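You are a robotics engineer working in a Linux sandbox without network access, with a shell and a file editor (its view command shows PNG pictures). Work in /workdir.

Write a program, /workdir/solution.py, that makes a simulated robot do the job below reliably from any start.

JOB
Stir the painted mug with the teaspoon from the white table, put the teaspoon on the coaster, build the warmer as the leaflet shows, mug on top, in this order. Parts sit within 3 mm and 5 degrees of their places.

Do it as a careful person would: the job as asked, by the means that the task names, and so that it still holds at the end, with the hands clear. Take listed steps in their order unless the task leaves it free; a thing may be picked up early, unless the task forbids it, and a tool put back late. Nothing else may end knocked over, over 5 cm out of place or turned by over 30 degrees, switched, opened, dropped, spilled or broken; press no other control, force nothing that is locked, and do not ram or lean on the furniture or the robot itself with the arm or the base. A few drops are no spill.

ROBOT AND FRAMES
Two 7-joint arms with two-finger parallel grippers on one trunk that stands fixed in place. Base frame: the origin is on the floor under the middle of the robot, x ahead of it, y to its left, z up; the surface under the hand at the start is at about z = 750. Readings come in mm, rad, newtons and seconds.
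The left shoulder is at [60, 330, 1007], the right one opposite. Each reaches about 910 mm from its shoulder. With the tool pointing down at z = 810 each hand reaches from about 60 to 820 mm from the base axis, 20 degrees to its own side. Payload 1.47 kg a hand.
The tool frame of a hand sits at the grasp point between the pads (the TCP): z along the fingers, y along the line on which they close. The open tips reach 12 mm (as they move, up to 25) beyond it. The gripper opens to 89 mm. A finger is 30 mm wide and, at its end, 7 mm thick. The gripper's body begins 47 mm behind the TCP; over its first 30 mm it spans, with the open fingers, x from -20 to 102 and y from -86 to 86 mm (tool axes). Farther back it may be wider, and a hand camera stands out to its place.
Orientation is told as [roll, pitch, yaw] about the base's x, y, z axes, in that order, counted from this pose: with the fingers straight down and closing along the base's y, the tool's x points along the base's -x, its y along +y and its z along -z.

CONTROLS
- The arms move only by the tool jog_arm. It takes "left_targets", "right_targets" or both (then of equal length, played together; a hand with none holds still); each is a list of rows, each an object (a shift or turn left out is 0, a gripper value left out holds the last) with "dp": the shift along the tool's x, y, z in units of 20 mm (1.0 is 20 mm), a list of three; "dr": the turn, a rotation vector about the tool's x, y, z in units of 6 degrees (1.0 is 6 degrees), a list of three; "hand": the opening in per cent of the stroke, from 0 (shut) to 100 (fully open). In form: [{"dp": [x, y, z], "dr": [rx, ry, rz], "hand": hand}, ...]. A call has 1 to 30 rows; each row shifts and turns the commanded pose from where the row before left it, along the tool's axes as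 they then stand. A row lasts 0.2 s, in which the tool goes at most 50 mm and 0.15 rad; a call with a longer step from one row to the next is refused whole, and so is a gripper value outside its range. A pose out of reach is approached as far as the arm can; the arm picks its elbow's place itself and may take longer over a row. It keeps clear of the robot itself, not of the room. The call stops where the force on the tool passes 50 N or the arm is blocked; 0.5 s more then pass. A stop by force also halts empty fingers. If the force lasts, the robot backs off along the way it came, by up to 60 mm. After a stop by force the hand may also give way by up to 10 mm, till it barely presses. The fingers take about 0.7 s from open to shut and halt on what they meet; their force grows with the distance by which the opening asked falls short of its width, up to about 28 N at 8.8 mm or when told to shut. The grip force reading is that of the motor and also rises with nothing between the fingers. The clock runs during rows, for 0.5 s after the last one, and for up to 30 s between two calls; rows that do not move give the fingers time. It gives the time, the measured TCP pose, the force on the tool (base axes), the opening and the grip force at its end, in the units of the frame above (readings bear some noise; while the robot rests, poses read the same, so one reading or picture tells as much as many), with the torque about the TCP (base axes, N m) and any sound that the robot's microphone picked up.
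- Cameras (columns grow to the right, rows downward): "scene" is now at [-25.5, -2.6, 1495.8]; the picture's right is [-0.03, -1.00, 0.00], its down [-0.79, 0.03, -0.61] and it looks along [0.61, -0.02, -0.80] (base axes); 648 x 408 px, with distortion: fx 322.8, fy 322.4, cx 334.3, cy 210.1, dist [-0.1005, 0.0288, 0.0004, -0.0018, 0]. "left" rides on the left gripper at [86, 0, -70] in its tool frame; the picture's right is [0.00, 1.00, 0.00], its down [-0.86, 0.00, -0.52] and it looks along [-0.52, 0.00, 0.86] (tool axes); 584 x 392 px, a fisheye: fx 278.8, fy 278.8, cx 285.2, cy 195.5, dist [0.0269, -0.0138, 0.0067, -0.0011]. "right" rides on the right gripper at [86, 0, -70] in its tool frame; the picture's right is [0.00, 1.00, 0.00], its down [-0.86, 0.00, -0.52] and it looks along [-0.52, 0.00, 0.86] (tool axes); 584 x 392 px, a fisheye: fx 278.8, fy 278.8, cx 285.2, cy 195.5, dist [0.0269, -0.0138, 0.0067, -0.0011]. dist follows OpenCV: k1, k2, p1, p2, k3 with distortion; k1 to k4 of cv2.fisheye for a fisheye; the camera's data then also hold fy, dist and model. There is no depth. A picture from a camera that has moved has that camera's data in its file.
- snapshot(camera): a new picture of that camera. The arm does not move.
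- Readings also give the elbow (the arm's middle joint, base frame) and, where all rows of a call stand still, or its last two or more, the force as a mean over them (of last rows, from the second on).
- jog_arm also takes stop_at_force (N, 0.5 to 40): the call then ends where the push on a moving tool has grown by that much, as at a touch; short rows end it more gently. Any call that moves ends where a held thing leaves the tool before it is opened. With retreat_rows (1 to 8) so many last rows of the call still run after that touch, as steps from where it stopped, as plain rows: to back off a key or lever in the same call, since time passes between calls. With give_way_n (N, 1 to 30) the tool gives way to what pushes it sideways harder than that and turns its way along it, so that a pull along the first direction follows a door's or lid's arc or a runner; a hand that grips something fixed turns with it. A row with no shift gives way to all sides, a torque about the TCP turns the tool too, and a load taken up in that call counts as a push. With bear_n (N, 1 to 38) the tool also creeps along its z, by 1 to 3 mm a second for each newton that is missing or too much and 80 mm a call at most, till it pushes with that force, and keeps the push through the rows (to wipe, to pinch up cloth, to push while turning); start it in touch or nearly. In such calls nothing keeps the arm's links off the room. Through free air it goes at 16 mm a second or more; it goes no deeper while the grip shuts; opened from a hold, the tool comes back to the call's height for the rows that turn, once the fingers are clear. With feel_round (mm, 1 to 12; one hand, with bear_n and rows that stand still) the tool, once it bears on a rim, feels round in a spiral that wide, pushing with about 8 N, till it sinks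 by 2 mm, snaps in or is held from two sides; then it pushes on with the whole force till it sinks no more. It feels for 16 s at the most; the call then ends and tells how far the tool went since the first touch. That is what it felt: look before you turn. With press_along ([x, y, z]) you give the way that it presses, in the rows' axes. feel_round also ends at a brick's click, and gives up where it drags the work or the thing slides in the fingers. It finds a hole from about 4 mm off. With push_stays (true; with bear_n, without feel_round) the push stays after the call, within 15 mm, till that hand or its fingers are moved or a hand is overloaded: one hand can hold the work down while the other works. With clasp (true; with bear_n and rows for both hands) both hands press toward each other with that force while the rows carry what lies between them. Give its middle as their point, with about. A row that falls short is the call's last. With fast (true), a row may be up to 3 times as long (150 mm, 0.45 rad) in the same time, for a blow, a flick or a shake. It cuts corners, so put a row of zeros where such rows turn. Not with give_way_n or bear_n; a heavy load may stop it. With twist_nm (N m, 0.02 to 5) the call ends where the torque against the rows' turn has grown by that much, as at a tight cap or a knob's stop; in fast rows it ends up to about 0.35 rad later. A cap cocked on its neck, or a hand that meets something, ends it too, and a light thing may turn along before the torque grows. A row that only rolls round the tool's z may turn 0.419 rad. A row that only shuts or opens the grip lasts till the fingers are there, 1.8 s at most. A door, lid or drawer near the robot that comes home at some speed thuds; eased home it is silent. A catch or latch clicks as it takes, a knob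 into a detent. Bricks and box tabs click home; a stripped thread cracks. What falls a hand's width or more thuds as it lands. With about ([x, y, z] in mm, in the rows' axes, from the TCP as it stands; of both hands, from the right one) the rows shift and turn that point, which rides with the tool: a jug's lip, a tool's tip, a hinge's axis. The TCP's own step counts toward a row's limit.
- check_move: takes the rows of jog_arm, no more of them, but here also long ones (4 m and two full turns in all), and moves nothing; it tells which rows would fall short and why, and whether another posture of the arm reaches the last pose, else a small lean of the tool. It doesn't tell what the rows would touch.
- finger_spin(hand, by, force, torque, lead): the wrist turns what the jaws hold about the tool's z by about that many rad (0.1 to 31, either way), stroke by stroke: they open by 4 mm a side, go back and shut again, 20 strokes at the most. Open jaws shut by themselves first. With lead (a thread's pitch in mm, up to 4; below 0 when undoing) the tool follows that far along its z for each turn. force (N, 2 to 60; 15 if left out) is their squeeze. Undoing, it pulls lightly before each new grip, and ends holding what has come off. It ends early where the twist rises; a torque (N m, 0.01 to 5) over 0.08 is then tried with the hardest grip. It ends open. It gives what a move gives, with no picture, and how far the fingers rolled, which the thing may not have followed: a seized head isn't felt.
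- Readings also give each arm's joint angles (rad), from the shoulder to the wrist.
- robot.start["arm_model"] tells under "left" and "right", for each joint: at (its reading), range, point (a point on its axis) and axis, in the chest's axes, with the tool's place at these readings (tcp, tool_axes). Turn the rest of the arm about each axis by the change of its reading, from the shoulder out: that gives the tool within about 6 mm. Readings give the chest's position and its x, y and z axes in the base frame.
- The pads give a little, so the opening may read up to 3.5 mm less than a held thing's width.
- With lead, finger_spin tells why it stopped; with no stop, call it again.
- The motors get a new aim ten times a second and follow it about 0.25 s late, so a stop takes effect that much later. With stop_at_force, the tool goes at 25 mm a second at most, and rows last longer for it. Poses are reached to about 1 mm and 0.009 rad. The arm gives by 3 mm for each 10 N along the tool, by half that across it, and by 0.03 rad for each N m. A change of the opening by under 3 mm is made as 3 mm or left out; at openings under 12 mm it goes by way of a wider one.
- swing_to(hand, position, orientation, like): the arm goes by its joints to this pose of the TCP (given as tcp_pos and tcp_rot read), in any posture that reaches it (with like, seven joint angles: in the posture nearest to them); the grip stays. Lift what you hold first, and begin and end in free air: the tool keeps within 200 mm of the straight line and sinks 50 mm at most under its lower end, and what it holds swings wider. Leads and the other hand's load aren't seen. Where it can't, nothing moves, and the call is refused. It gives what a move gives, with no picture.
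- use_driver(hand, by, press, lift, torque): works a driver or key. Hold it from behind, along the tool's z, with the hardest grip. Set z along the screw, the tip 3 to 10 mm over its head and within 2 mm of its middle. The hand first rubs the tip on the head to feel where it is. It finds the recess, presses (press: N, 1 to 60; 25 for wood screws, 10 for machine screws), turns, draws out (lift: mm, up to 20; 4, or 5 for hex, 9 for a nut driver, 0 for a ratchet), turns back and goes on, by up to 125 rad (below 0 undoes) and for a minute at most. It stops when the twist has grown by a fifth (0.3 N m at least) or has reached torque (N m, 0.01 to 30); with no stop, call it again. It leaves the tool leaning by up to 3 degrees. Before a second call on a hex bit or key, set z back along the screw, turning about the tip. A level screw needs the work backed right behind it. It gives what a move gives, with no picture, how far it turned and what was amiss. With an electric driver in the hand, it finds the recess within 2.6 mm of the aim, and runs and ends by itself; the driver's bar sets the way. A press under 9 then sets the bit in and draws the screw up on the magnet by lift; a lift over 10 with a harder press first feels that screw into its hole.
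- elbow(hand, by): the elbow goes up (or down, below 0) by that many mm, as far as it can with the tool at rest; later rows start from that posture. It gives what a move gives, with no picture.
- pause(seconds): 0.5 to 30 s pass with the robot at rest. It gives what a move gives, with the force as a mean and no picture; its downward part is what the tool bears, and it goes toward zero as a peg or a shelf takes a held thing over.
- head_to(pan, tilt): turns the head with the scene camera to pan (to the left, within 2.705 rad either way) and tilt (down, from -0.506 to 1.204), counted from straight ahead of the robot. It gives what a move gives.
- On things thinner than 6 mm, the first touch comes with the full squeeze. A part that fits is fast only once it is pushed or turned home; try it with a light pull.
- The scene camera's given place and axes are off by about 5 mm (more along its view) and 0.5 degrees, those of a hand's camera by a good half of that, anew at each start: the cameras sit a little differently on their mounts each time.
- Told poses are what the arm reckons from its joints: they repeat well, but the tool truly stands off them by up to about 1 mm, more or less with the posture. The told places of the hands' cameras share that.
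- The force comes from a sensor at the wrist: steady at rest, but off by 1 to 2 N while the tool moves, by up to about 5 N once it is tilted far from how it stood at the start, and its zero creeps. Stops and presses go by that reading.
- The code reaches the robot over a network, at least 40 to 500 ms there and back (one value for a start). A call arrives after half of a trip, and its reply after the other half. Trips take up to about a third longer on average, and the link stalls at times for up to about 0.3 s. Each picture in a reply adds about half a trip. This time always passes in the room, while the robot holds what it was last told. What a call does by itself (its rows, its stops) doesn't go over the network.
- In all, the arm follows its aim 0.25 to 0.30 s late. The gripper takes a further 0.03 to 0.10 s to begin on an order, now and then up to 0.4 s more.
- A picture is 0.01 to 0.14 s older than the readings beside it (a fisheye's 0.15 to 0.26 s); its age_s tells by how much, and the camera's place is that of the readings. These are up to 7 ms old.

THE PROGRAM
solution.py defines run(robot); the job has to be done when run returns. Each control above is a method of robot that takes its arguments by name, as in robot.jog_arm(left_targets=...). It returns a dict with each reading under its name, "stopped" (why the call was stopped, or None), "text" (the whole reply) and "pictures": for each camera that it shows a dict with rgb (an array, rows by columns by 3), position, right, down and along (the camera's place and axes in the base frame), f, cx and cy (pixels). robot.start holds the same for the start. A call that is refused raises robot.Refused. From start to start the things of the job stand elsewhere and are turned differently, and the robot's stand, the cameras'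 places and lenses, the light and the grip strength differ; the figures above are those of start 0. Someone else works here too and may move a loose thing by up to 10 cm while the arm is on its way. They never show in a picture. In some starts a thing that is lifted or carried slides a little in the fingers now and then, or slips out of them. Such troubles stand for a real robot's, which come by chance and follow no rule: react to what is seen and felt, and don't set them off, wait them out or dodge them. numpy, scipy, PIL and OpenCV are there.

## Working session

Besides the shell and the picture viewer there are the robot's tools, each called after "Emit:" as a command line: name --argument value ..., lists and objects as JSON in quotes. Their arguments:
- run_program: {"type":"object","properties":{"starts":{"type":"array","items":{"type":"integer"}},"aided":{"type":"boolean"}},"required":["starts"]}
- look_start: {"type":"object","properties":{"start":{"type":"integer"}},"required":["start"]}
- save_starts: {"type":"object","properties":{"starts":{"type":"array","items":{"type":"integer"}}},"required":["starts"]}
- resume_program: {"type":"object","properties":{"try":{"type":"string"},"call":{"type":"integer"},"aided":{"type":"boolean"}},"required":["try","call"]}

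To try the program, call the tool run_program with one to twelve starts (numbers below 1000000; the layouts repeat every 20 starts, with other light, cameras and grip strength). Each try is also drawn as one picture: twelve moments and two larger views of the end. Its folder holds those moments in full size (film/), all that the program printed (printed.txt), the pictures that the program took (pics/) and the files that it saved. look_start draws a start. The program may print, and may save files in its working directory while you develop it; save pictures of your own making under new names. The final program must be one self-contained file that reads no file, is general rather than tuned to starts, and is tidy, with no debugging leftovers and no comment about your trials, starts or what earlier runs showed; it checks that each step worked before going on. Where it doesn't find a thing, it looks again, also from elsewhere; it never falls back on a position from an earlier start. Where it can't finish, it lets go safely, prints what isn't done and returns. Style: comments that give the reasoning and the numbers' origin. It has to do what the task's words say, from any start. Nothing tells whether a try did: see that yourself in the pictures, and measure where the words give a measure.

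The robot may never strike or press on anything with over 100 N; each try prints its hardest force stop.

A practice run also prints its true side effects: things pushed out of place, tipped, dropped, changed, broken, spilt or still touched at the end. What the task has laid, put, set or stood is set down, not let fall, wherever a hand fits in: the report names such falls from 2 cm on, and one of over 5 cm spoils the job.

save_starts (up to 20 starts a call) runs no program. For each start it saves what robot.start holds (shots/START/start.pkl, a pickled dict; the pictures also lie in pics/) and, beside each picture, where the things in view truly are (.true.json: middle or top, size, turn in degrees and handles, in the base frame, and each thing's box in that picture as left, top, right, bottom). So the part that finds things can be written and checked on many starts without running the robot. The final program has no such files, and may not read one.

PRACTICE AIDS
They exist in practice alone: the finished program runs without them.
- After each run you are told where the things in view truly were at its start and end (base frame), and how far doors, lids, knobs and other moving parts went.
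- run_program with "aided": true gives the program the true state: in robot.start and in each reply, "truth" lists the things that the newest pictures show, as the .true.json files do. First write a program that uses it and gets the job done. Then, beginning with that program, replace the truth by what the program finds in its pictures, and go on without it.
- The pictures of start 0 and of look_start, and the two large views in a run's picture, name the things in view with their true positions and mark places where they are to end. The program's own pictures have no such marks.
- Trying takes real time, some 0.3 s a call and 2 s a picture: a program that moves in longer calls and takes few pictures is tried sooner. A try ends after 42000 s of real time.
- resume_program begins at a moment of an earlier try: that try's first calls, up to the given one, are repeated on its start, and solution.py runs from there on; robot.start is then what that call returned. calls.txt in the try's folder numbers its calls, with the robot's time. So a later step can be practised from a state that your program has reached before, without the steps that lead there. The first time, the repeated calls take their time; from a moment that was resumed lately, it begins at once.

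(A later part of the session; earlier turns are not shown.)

View /workdir/view/all0.png

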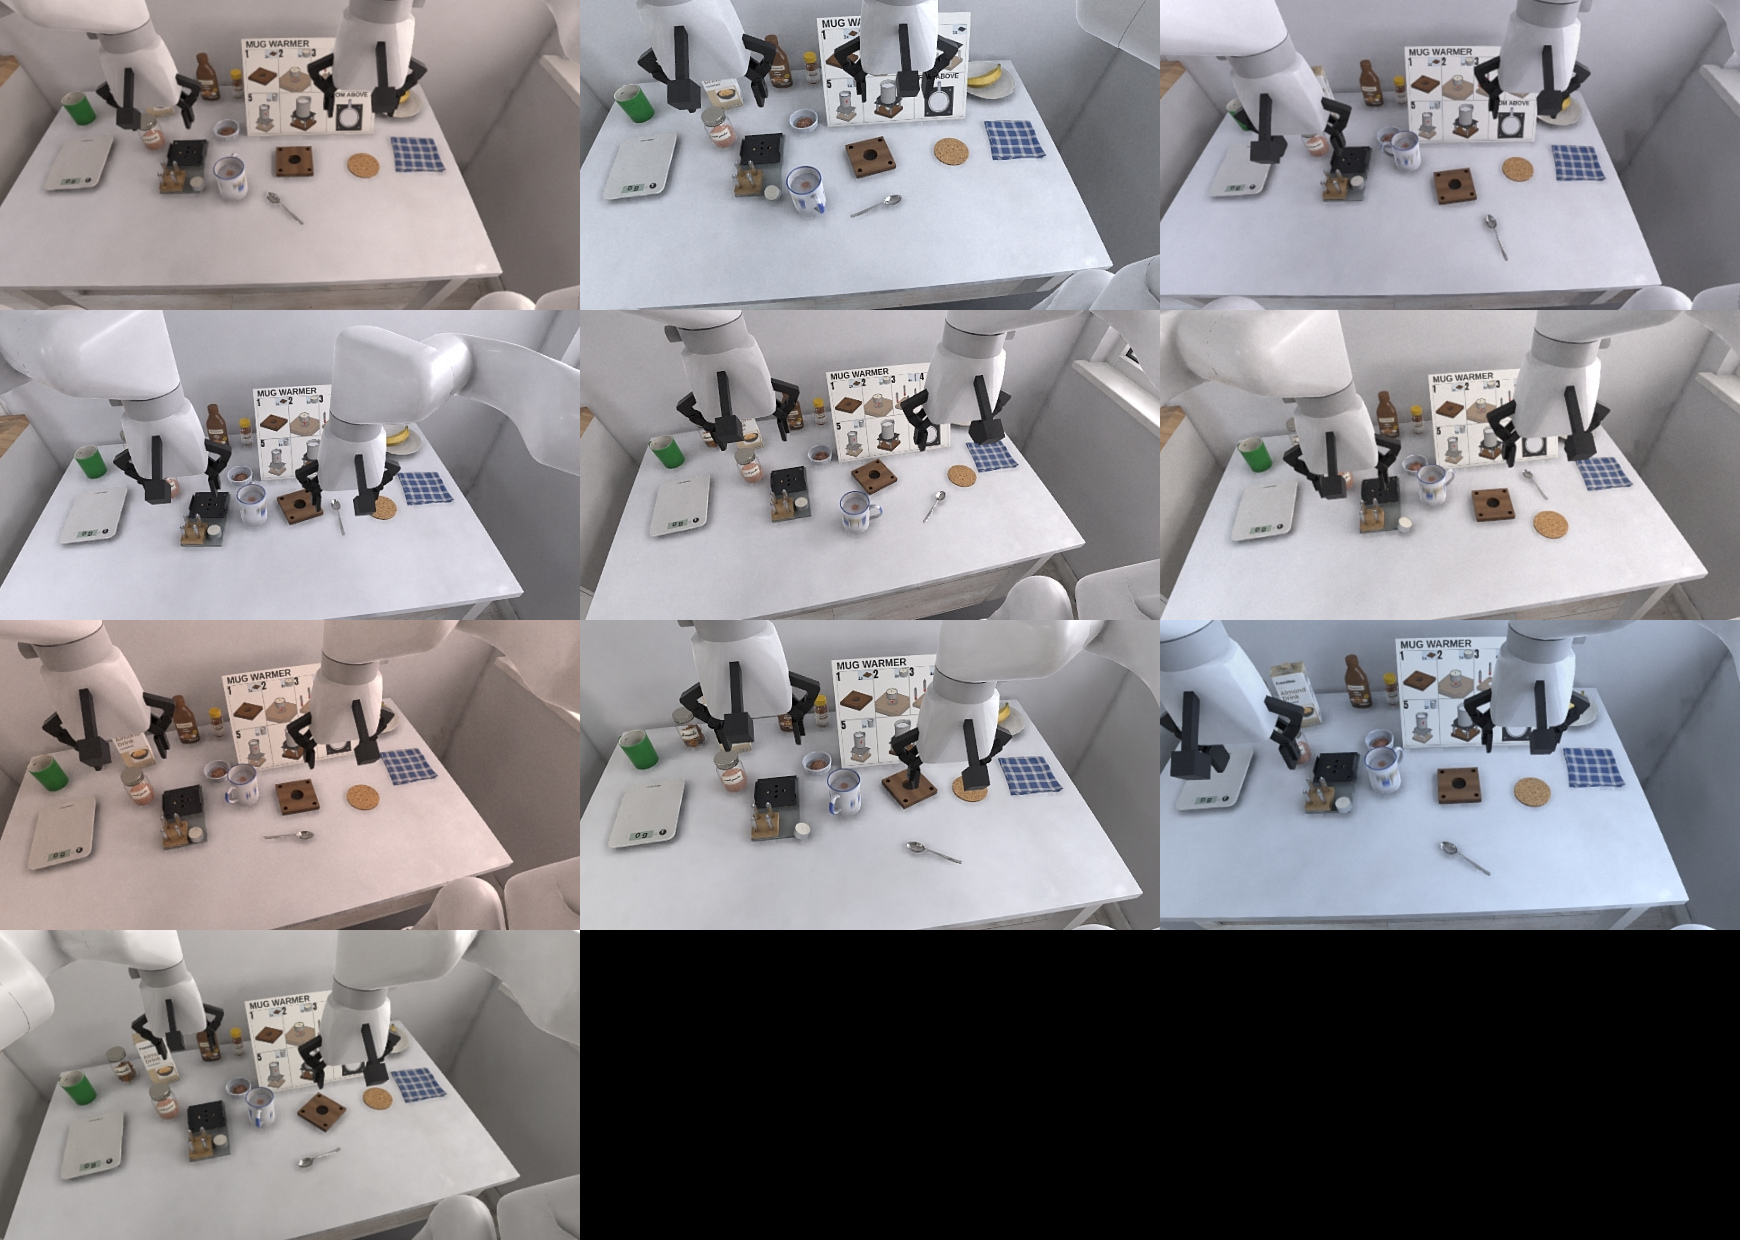

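View /workdir/view/all1.png

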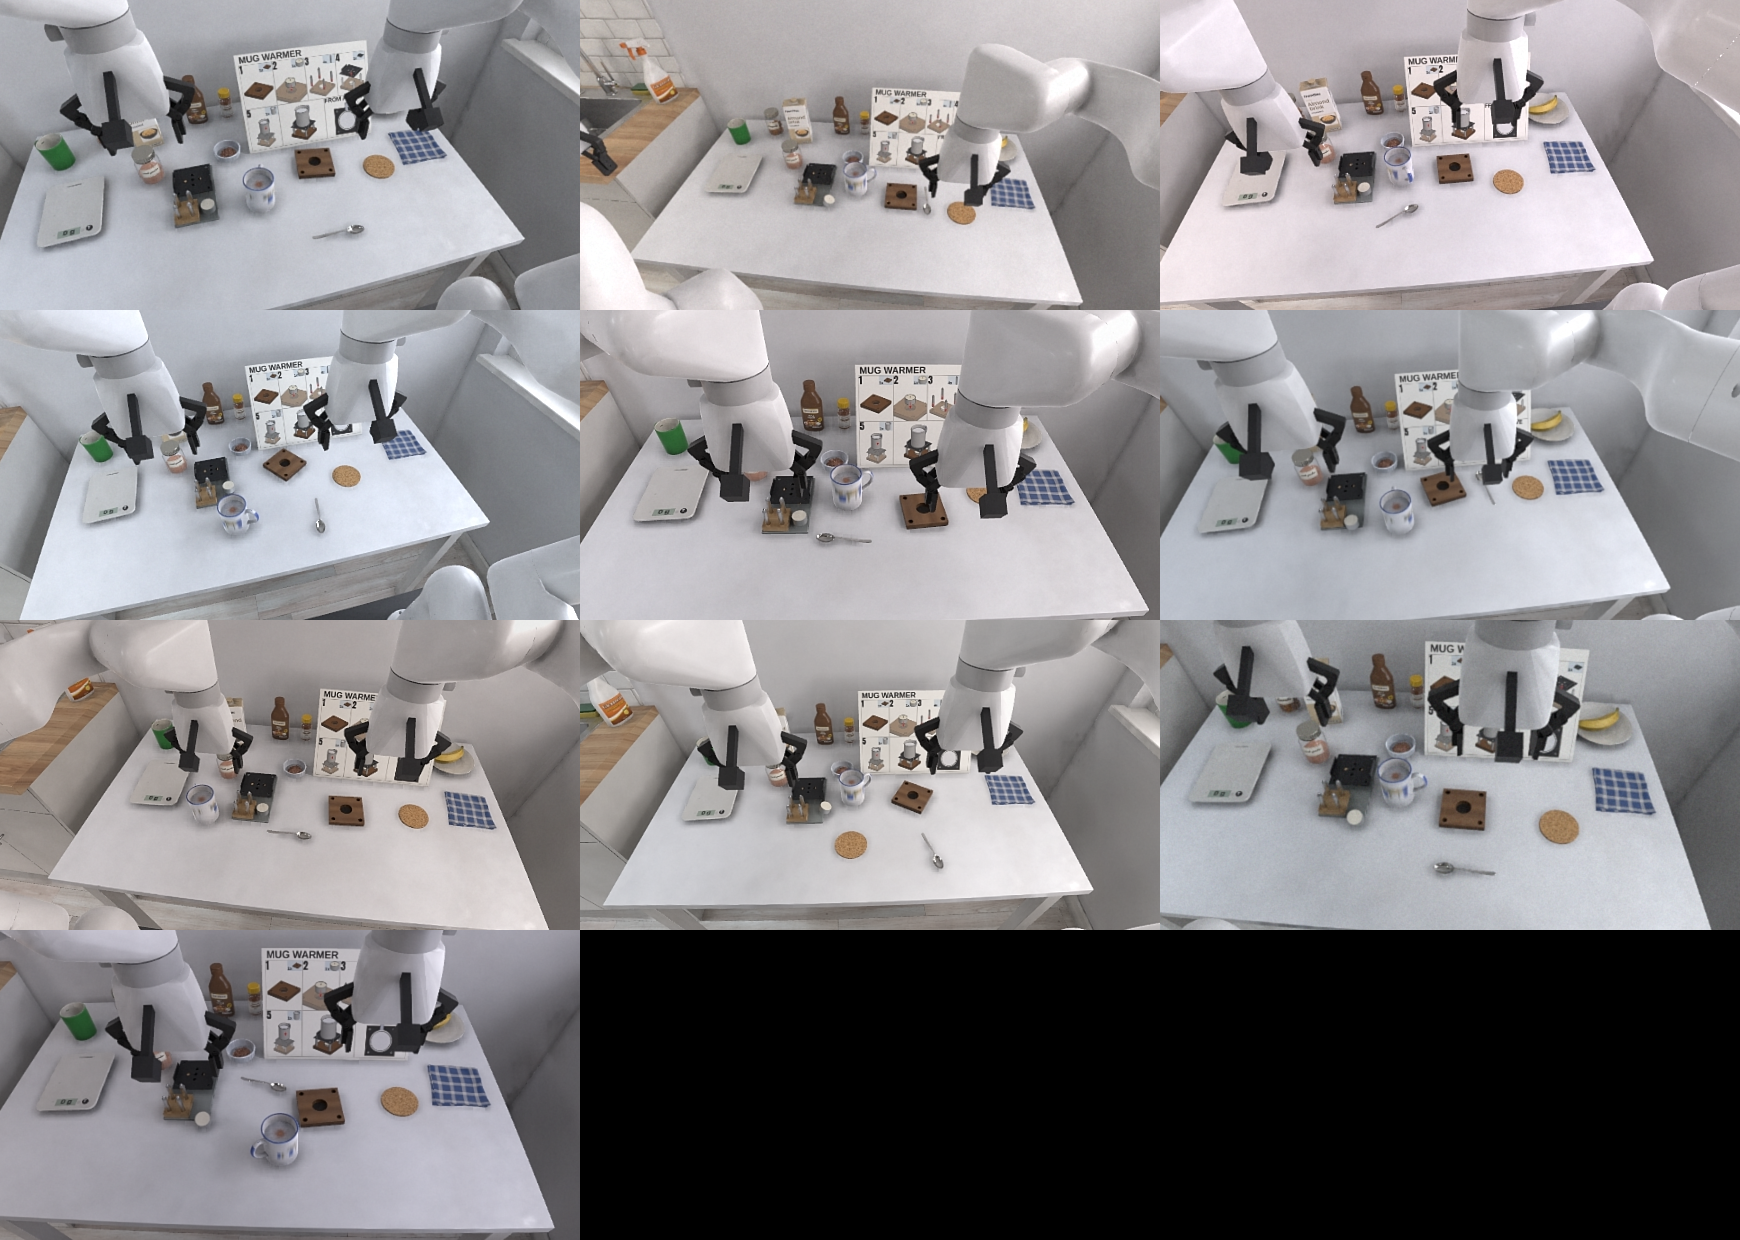

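```bash
cd /workdir; cat > dev/base0.py <<'E'
import numpy as np, cv2, json, pickle
from scipy.spatial.transform import Rotation as Rot
R0=np.diag([-1.,1.,-1.])
def rpy(r,p,y): return Rot.from_euler('xyz',[r,p,y],degrees=True).as_matrix()@R0
class Bot:
    def __init__(s,robot):
        s.r=robot; s.last=robot.start
    def pose(s,h):
        return np.array(s.last[h+'_tcp_pos'],float),Rot.from_euler('xyz',s.last[h+'_tcp_rot']).as_matrix()@R0
    def rows(s,p0,Ra,p1,Rb,step=40,ang=0.14,hand=None):
        rv=Rot.from_matrix(Ra.T@Rb).as_rotvec()
        n=max(1,int(np.ceil(max(np.linalg.norm(p1-p0)/step,np.linalg.norm(rv)/ang))))
        out=[];R=Ra
        for i in range(n):
            row={'dp':list(R.T@(p1-p0)/n/20),'dr':list(np.degrees(rv)/n/6)}
            if hand is not None: row['hand']=hand
            out.append(row); R=R@Rot.from_rotvec(rv/n).as_matrix()
        return out
    def go(s,h,p,R=None,step=40,hand=None,**k):
        p0,Ra=s.pose(h)
        rows=s.rows(p0,Ra,np.array(p,float),Ra if R is None else R,step=step,hand=hand)
        for i in range(0,len(rows),30):
            s.last=s.r.jog_arm(**{h+'_targets':rows[i:i+30]},**k)
            if s.last['stopped']: print('STOP',s.last['stopped']);break
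        print(h,'to',np.round(p,1),'at',s.last[h+'_tcp_pos'],np.round(np.degrees(s.last[h+'_tcp_rot']),1),s.last[h+'_joint angles'],s.last[h+'_contact_force'],s.last[h+'_width'],list(s.last['pictures']))
        return s.last
    def look(s,h,target,R,dist):
        cam=np.array(target,float)-R@np.array([-.516,0,.856])*dist
        s.go(h,cam-R@np.array([86,0,-70.]),R)
        return s.r.snapshot(camera=h)
E
cat dev/base0.py > solution.py; cat >> solution.py <<'E'
def run(robot):
    b=Bot(robot)
    r=b.look('right',[830,-110,900],rpy(0,-35,0),330)
    print(b.last['text']); print(b.last.keys()); print(r['text'],r.keys())
    b.look('right',[830,-20,930],rpy(0,-35,0),220)
    b.look('right',[830,-200,930],rpy(0,-35,0),220)
    b.look('right',[810,-200,850],rpy(0,-30,0),220)
    b.look('right',[810,-60,850],rpy(0,-30,0),220)
    b.look('right',[633,-31,768],rpy(0,0,0),200)
    b.look('right',[633,-31,768],rpy(0,25,0),170)
    b.look('right',[462,1,757],rpy(0,25,0),170)
    b.look('right',[462,1,757],rpy(0,-30,-46),170)
    b.go('right',[400,-300,1050],rpy(0,0,0))
    b.look('left',[560,300,790],rpy(0,0,0),220)
    b.look('left',[560,320,800],rpy(0,-35,0),200)
    b.go('left',[500,300,1000],rpy(0,0,0))
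    b.look('left',[560,300,790],rpy(0,25,0),220)
    b.look('left',[675,305,785],rpy(0,25,0),220)
    b.look('left',[549,145,850],rpy(0,25,0),190)
    b.look('left',[549,145,850],rpy(0,0,0),190)
    b.look('left',[600,145,830],rpy(0,-20,-80),200)
    b.go('left',[550,200,1000],rpy(0,0,0))
    b.look('left',[675,305,785],rpy(0,-25,60),250)
    b.go('left',[400,400,1100],rpy(0,0,0))
    robot.snapshot(camera='scene')
E
```

```text
(no output)
```

Emit:
run_program --starts '[0]' --aided true

```text
start 0: the program ran to its end; ended at 62 s after 39 calls; force stops 0; side effects: none; picture: runs/002_start0/film.png
truly, at the start (base frame, mm): teaspoon middle [462.0, 1.0, 757.0], turned 44.0 degrees; painted mug middle [549.0, 145.0, 801.0], turned -6.0 degrees; coaster middle [616.0, -244.0, 753.0], turned -38.0 degrees; warmer base middle [633.0, -31.0, 759.0], turned 0.0 degrees; warmer leg middle [542.0, 347.0, 793.0], turned -90.0 degrees; warmer leg middle [582.0, 347.0, 793.0], turned -90.0 degrees; warmer leg middle [542.0, 311.0, 793.0], turned -90.0 degrees; warmer leg middle [582.0, 311.0, 793.0], turned -90.0 degrees; tea light middle [546.0, 252.0, 769.0], turned 8.0 degrees; warmer grate middle [675.0, 305.0, 775.0], turned -90.0 degrees; warmer board middle [630.0, 305.0, 762.0], turned -90.0 degrees
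truly, at the end (base frame, mm): teaspoon middle [462.0, 1.0, 757.0], turned 44.0 degrees; painted mug middle [549.0, 145.0, 801.0], turned -6.0 degrees; coaster middle [616.0, -244.0, 753.0], turned -38.0 degrees; warmer base middle [633.0, -31.0, 759.0], turned 0.0 degrees; warmer leg middle [542.0, 347.0, 793.0], turned -90.0 degrees; warmer leg middle [582.0, 347.0, 793.0], turned -90.0 degrees; warmer leg middle [542.0, 311.0, 793.0], turned -90.0 degrees; warmer leg middle [582.0, 311.0, 793.0], turned -90.0 degrees; tea light middle [546.0, 252.0, 769.0], turned 8.0 degrees; warmer grate middle [675.0, 305.0, 775.0], turned -90.0 degrees; napkin middle [661.0, -427.0, 752.0], its own corners [[589.0, -341.0, 751.0], [586.0, -353.0, 752.0], [594.0, -350.0, 753.0], [596.0, -350.0, 755.0]], 27% lying open; warmer board middle [630.0, 305.0, 762.0], turned -90.0 degrees; lid middle [735.0, 425.0, 849.0], turned -75.0 degrees; kitchen scale tare button middle [572.0, 590.0, 769.0], slid to -0.0 (shut 0.0, open 2.0)
truly, parts that move: syrup bottle flip lid turns from 0 (shut) to 150 (open) degrees: -0 at the start, -0 to -0 on the way, -0 at the end; kitchen scale tare button slides from 0 (shut) to 2 (open) mm: -0 at the start, -0 to -0 on the way, -0 at the end
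 at [727.5, -60.0, 938.1] [ -0.3 -29.8   0.3] [0.689, 0.604, -0.337, 1.513, -0.061, 0.579, -2.649] [0.1, -0.1, -0.4] 88.9 []
right to [615.8 -31.  869.2] at [614.5, -30.4, 871.2] [ 0.  -0.1  0.3] [0.637, 0.642, -0.192, 1.431, 0.129, 1.08, -2.724] [0.4, 0.8, 0.1] 88.9 []
right to [663.4 -31.  837.2] at [643.8, -30.8, 848.0] [ 0.  15.5  0. ] [0.433, 1.236, -0.019, 0.412, 0.129, 1.74, -2.71] [0.2, 0.0, 0.1] 88.9 []
right to [492.4   1.  826.2] at [493.3, 0.4, 826.0] [ 0.2 24.8  0. ] [0.487, 0.702, 0.094, 1.442, 0.175, 1.37, -2.637] [0.3, -0.1, 0.2] 88.9 []
right to [434.7  29.2 821.5] at [434.7, 29.0, 821.5] [ -0.2 -29.7 -46. ] [1.196, 0.447, -0.274, 1.953, -0.501, 0.92, -1.056] [0.3, -0.1, -0.3] 88.9 []
right to [ 400 -300 1050] at [400.4, -298.5, 1051.2] [-0.2 -0.3  0. ] [1.004, -0.651, -0.672, 2.231, -0.394, 1.454, -2.655] [0.3, -0.1, -0.3] 88.9 []
left to [532.5 300.  908.3] at [531.8, 299.2, 908.3] [-0.1  0.3  0. ] [1.861, -0.567, -1.637, 2.086, -0.639, 1.112, -2.609] [0.2, -0.3, -0.1] 88.9 []
left to [487.9 320.  873. ] at [487.6, 321.2, 872.8] [  0.2 -35.2  -0.2] [1.026, -0.319, -1.213, 2.653, -1.627, 0.148, -1.827] [-0.6, -0.3, -0.3] 88.9 []
left to [ 500  300 1000] at [500.4, 300.0, 1000.4] [-0.1 -0.3 -0.3] [1.492, -0.464, -1.23, 2.054, -0.456, 1.279, -2.709] [0.4, -0.1, 0.4] 88.9 []
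left to [585.1 300.  908.9] at [585.2, 300.5, 909.3] [ 0.  25.4  0.3] [2.564, -0.895, -2.096, 1.267, -0.574, 1.789, -2.712] [0.2, 0.2, 0.2] 88.9 []
left to [700.1 305.  903.9] at [654.9, 304.0, 904.9] [-0.2 24.7  0.1] [3.023, -1.218, -2.272, 0.389, -0.714, 2.082, -2.937] [0.8, 0.5, 0.3] 88.9 []
left to [577.2 145.  939. ] at [576.1, 145.2, 938.5] [ 0.3 25.1 -0.2] [2.843, -1.021, -1.925, 1.077, -0.648, 1.901, -2.428] [-0.2, 0.4, 0.2] 88.9 []
left to [537.  145.  942.6] at [536.7, 145.0, 942.5] [-0.1 -0.2  0. ] [2.304, -0.754, -1.614, 1.869, -0.785, 1.323, -2.231] [-0.4, 0.0, 0.2] 88.9 []
left to [591.2 195.  919.2] at [574.2, 179.3, 926.5] [ -3.5 -14.4 -54.4] [2.265, -1.663, -1.152, 1.906, -1.477, 1.742, -3.065] [0.1, -0.3, -0.2] 88.9 []
left to [ 550  200 1000] at [550.1, 199.9, 1000.0] [0.1 0.  0.2] [2.365, -1.353, -1.122, 1.71, -1.271, 1.972, -2.094] [0.3, 0.0, 0.5] 88.9 []
left to [625.1 218.5 897.3] at [624.8, 217.9, 897.2] [  0.3 -25.1  59.9] [2.484, -1.283, -1.464, 1.738, -1.648, 1.859, -1.058] [0.1, -0.6, 0.7] 88.9 []
left to [ 400  400 1100] at [399.8, 400.8, 1100.1] [ 0.  -0.3 -0.1] [1.805, -1.431, -0.686, 1.946, -0.997, 2.292, -2.246] [-0.2, -0.1, 0.8] 88.9 []
```

```bash
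cd /workdir; ls runs/002_start0 runs/002_start0/pics; head -c 3500 runs/002_start0/printed.txt; head -5 runs/002_start0/calls.txt | cut -c1-300; cat > dev/mont.py <<'E'
import cv2,numpy as np,sys
# usage: mont.py out cols scale rot files...
out,cols,sc,rot=sys.argv[1],int(sys.argv[2]),float(sys.argv[3]),int(sys.argv[4])
ims=[]
for f in sys.argv[5:]:
    crop=None
    if ':' in f: f,c=f.split(':'); crop=list(map(int,c.split(',')))
    im=cv2.imread(f)
    if crop: im=im[crop[1]:crop[3],crop[0]:crop[2]]
    if rot: im=im[::-1,::-1]
    im=cv2.resize(im,None,fx=sc,fy=sc,interpolation=cv2.INTER_CUBIC if sc>1 else cv2.INTER_AREA)
    cv2.putText(im,f.split('/')[-1][:-4],(3,14),0,.5,(0,255,255),1)
    ims.append(im)
H=max(i.shape[0] for i in ims);W=max(i.shape[1] for i in ims)
ims=[cv2.copyMakeBorder(i,0,H-i.shape[0],0,W-i.shape[1],0) for i in ims]
while len(ims)%cols: ims.append(np.zeros_like(ims[0]))
cv2.imwrite(out,np.vstack([np.hstack(ims[i:i+cols]) for i in range(0,len(ims),cols)]))
E
F=($(ls runs/002_start0/pics/*.png)); echo ${F[@]}
```

```text
runs/002_start0:
calls.txt
film
film.png
pics
printed.txt
solution.py

runs/002_start0/pics:
000_left.json
000_left.png
000_right.json
000_right.png
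000_scene.json
000_scene.png
002_right.json
002_right.png
005_right.json
005_right.png
007_right.json
007_right.png
010_right.json
010_right.png
012_right.json
012_right.png
015_right.json
015_right.png
017_right.json
017_right.png
020_right.json
020_right.png
022_right.json
022_right.png
026_left.json
026_left.png
029_left.json
029_left.png
032_left.json
032_left.png
035_left.json
035_left.png
037_left.json
037_left.png
040_left.json
040_left.png
042_left.json
042_left.png
046_left.json
046_left.png
049_scene.json
049_scene.png
right to [ 639.1 -110.  1025.7] at [639.2, -109.5, 1025.9] [ -0.1 -35.1   0.2] [0.84, 0.136, -0.449, 1.953, -0.353, 0.525, -2.475] [0.2, 0.0, -1.2] 88.9 []
time_s: 2.5
left_tcp_pos: [410.7, 214.0, 1124.8]
left_tcp_rot: [0.0, 0.0, 0.0]
left_contact_force: [0.0, 0.1, 0.1]
left_torque: [-0.02, 0.0, 0.0]
left_width: 88.9
left_finger_force: 0.1
left_joint angles: [1.503, -0.607, -0.808, 1.911, -0.428, 1.669, -2.393]
left_elbow: [89.0, 470.0, 1268.0]
right_tcp_pos: [639.2, -109.5, 1025.9]
right_tcp_rot: [-0.001, -0.613, 0.004]
right_contact_force: [0.2, 0.0, -1.2]
right_torque: [0.02, -0.05, 0.01]
right_width: 88.9
right_finger_force: 0.1
right_joint angles: [0.84, 0.136, -0.449, 1.953, -0.353, 0.525, -2.475]
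right_elbow: [134.9, -280.9, 1290.9]
right joints allow a turn about the tool's z of: [6.283, -0.524]
chest position: [0.2, 0.1, 1007.1]
chest axes: [[1.0, 0.0, -0.0001], [0.0, 1.0, 0.0], [0.0001, 0.0, 1.0]]
head pan, tilt: [-0.035, 0.92]
dict_keys(['stopped', 'text', 'time_s', 'left_tcp_pos', 'left_tcp_rot', 'left_contact_force', 'left_torque', 'left_width', 'left_finger_force', 'left_joint angles', 'left_elbow', 'right_tcp_pos', 'right_tcp_rot', 'right_contact_force', 'right_torque', 'right_width', 'right_finger_force', 'right_joint angles', 'right_elbow', "right joints allow a turn about the tool's z of", 'chest position', 'chest axes', 'head pan, tilt', 'truth', 'pictures'])
taken dict_keys(['stopped', 'text', 'taken', 'truth', 'pictures'])
right to [ 739.6  -20.  1011.1] at [739.2, -21.5, 1012.4] [  0.  -35.1   0. ] [0.75, 0.613, -0.375, 1.335, -0.105, 0.682, -2.58] [0.1, -0.3, 0.0] 88.9 []
right to [ 739.6 -200.  1011.1] at [740.1, -199.7, 1008.9] [  0.1 -35.   -0.2] [0.515, 0.38, -0.349, 1.702, -0.01, 0.483, -2.901] [0.1, 0.0, -0.4] 88.9 []
right to [ 727.  -200.   938.7] at [726.4, -199.8, 939.2] [  0.2 -30.   -0.4] [0.475, 0.44, -0.297, 1.768, 0.019, 0.44, -2.915] [0.4, -0.3, 0.2] 88.9 []
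right to [727.  -60.  938.7] at [727.5, -60.0, 938.1] [ -0.3 -29.8   0.3] [0.689, 0.604, -0.337, 1.513, -0.061, 0.579, -2.649] [0.1, -0.1, -0.4] 88.9 []
right to [615.8 -31.  869.2] at [614.5, -30.4, 871.2] [ 0.  -0.1  0.3] [0.637, 0.642, -0.192, 1.431, 0.129, 1.08, -2.724] [0.4, 0.8, 0.1] 88.9 []
right to [663.4 -31.  837.2] at [643.8, -30.8, 848.0] [ 0.  15.5  0. ] [0.433, 1.236, -0.019, 0.412, 0.129, 1.74, -2.71] [0.2, 0.0, 0.1] 88.9 []
right to [492.4   1.  826.2] at [493.3, 0.4, 826.0] [ 0.2 24.8  0. ] [0.487, 0.702, 0.094, 1.442, 0.175, 1.37, -2.637] [0.3, -0.1, 0.2] 88.9 []
right to [434.7  29.2 821.5] at [434.7, 29.0, 821.5] [ -0.2 -29.7 -46. ] [1.196, 0.447, -0.274, 1.953, -0.501, 0.92, -1.056] [0.3, -0.1, -0.3] 88.9 []
right to [ 400 -300 1050] at [400.4, -298.5, 1051.2] [-0.2 -0.3  0. ] [1.004, -0.651, -0.672, 2.231, -0.394, 1.454, -2.655] [0.3, -0.1, -0.3] 88.9 []
left to [532.5 300.  908.3] at [531.8, 299.2, 908.3] [-0.1  0.3  0. ] [1.861, -0.567, -1.637, 2.086, -0.639, 1.112, -2.609] [0.2, -0.3, -0.1] 88.9 []
left to [487.9 320.  873. ] at [487.6, 321.2, 872.8] [  0.2 -35.2  -0.2] [1.026, -0.319, -1.213, 2.653, -1.627, 0.148, -1.827] [-0.6, -0.3, -0.3] 88.9 []
left to [ 500  300 1000] at [500.4, 300.0, 1000.4] [-0.1 -0.3 -0.3] [1.492, -0.464, -1.23, 2.054, -0.456, 1.279, -2.709] [0.4, -0.1, 0.4] 88.9 []
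left to [585.1 300.  908.9] at [585.2, 300.5, 909.3] [ 0.  25.4  0.3] [2.564, -0.895, -2.096, 1.267, -0.574, 1.789, -2.712] [0.2, 0.2, 0.2] 88.9 []
left to [700.1 305.  903.9] at [654.9, 304.0, 904.9] [-0.2 24.7  0.1] [3.023, -1.211 2.5 s jog_arm
2 3.0 s snapshot
3 5.8 s jog_arm
4 6.2 s snapshot
5 9.3 s jog_arm
runs/002_start0/pics/000_left.png runs/002_start0/pics/000_right.png runs/002_start0/pics/000_scene.png runs/002_start0/pics/002_right.png runs/002_start0/pics/005_right.png runs/002_start0/pics/007_right.png runs/002_start0/pics/010_right.png runs/002_start0/pics/012_right.png runs/002_start0/pics/015_right.png runs/002_start0/pics/017_right.png runs/002_start0/pics/020_right.png runs/002_start0/pics/022_right.png runs/002_start0/pics/026_left.png runs/002_start0/pics/029_left.png runs/002_start0/pics/032_left.png runs/002_start0/pics/035_left.png runs/002_start0/pics/037_left.png runs/002_start0/pics/040_left.png runs/002_start0/pics/042_left.png runs/002_start0/pics/046_left.png runs/002_start0/pics/049_scene.png
```

```bash
cd /workdir; P=runs/002_start0/pics; python3 dev/mont.py view/a.png 2 1.6 1 $P/005_right.png $P/007_right.png $P/012_right.png $P/010_right.png;  python3 dev/mont.py view/b.png 3 1.1 1 $P/015_right.png $P/020_right.png $P/022_right.png $P/026_left.png $P/029_left.png $P/035_left.png $P/037_left.png $P/042_left.png $P/046_left.png
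```

```text
(no output)
```

View /workdir/view/a.png

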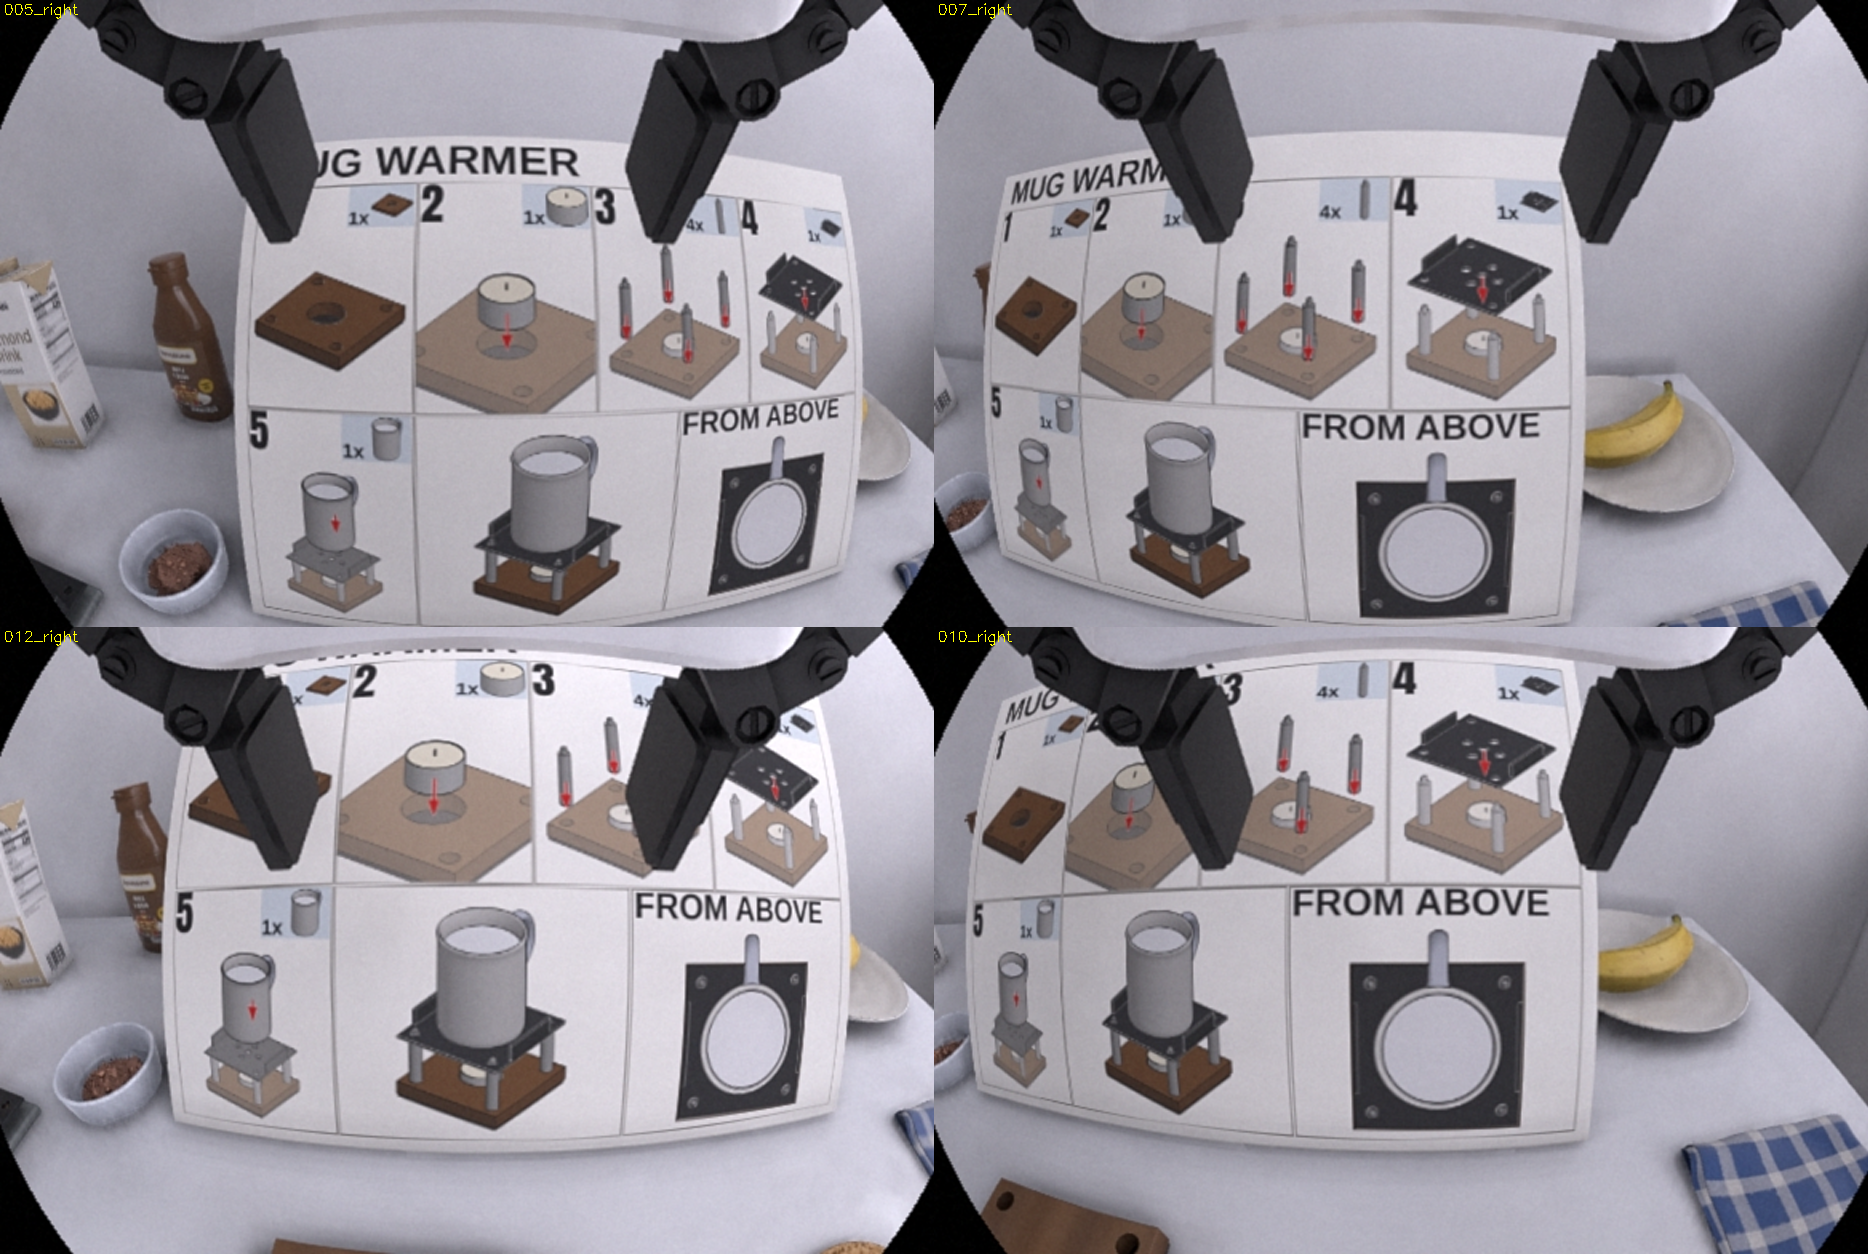

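View /workdir/view/b.png

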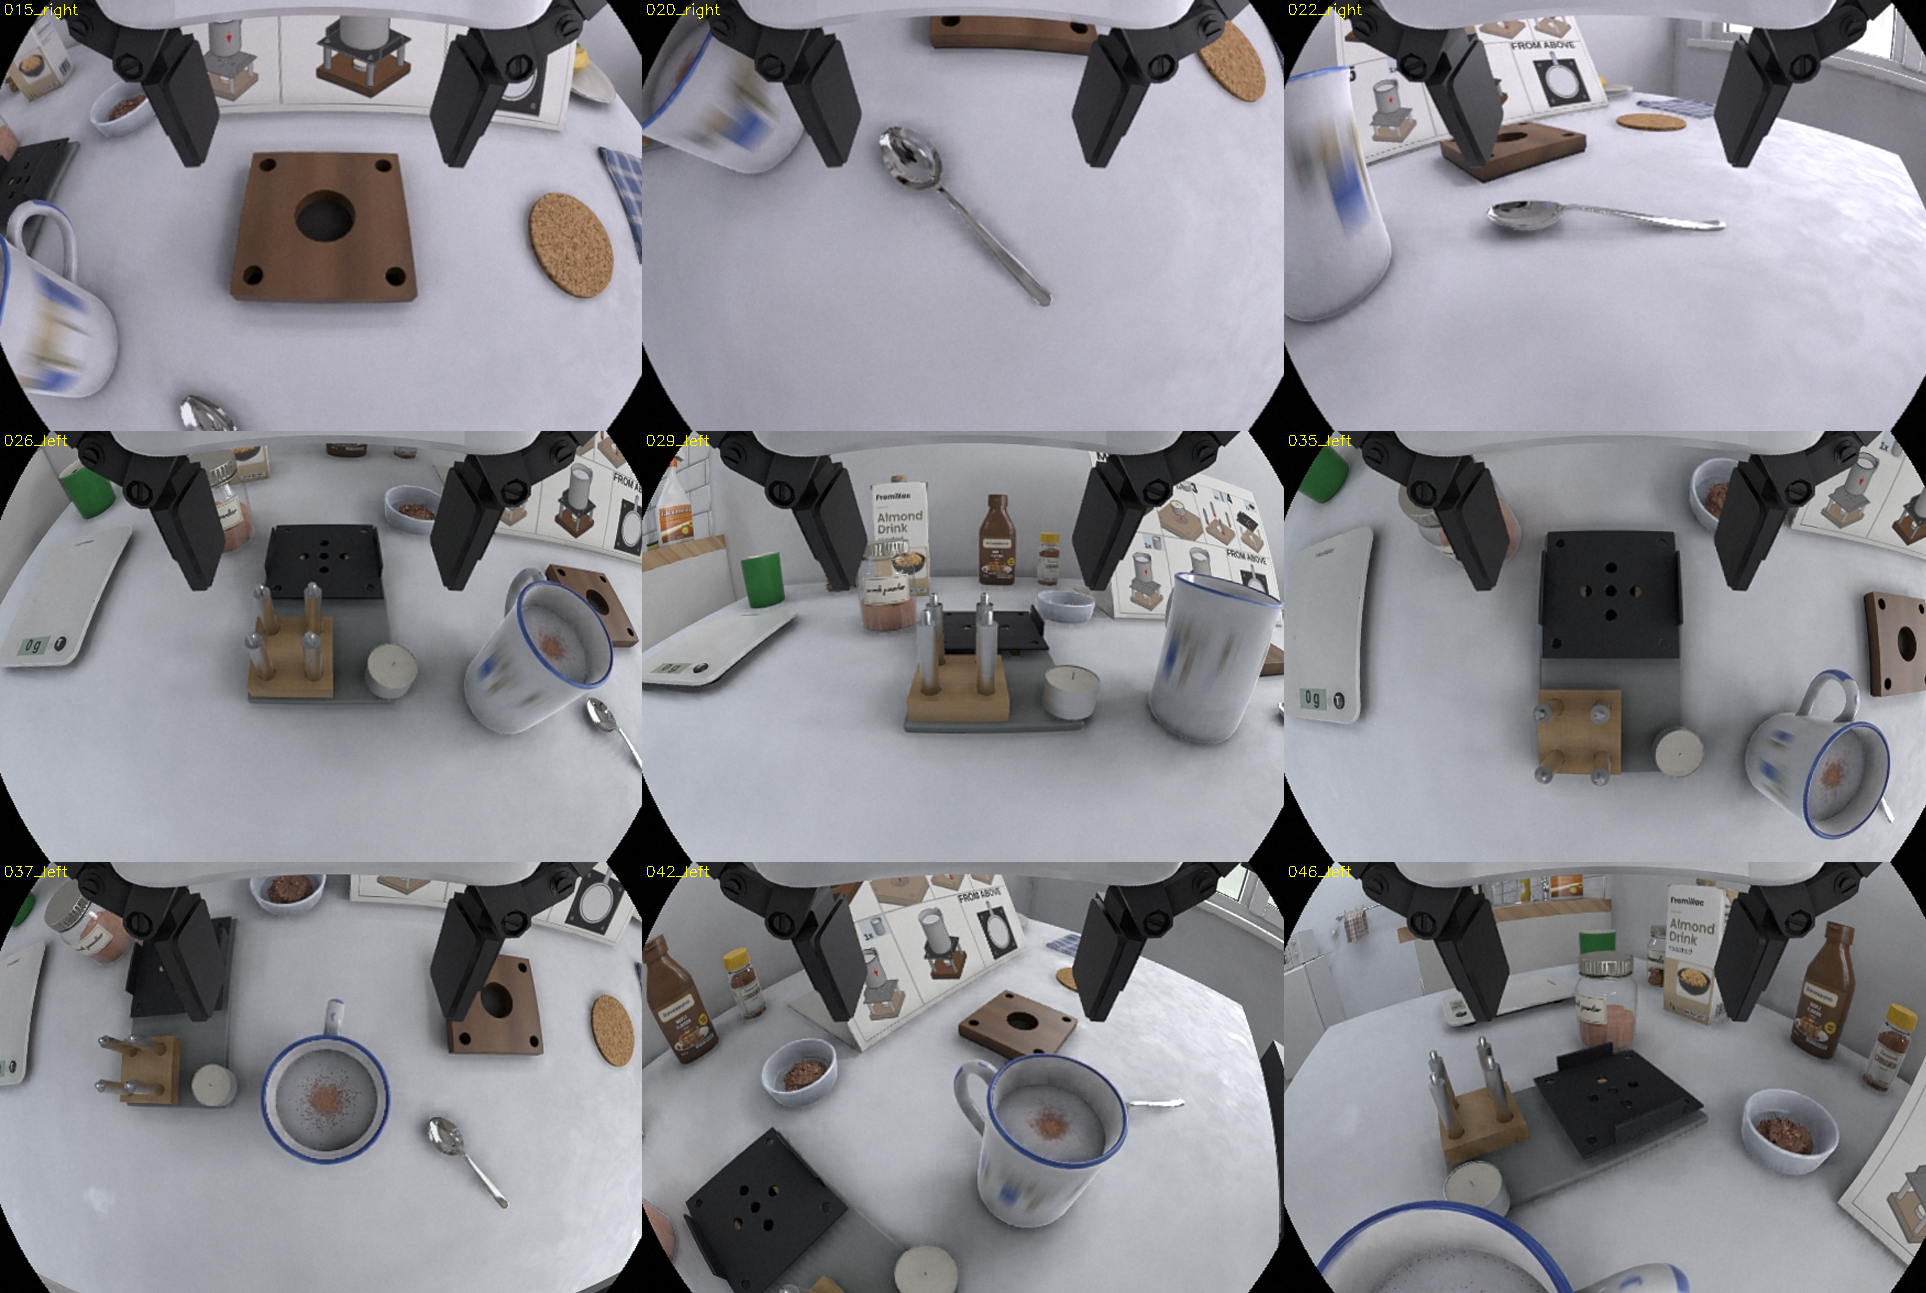

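```bash
cd /workdir; P=runs/002_start0/pics; python3 dev/mont.py view/a.png 2 4.2 1 $P/029_left.png:150,110,370,260 $P/046_left.png:190,80,410,230 $P/035_left.png:190,170,410,320 $P/022_right.png:180,120,410,270 $P/015_right.png:190,110,410,260 $P/007_right.png:180,130,410,270
```

```text
(no output)
```

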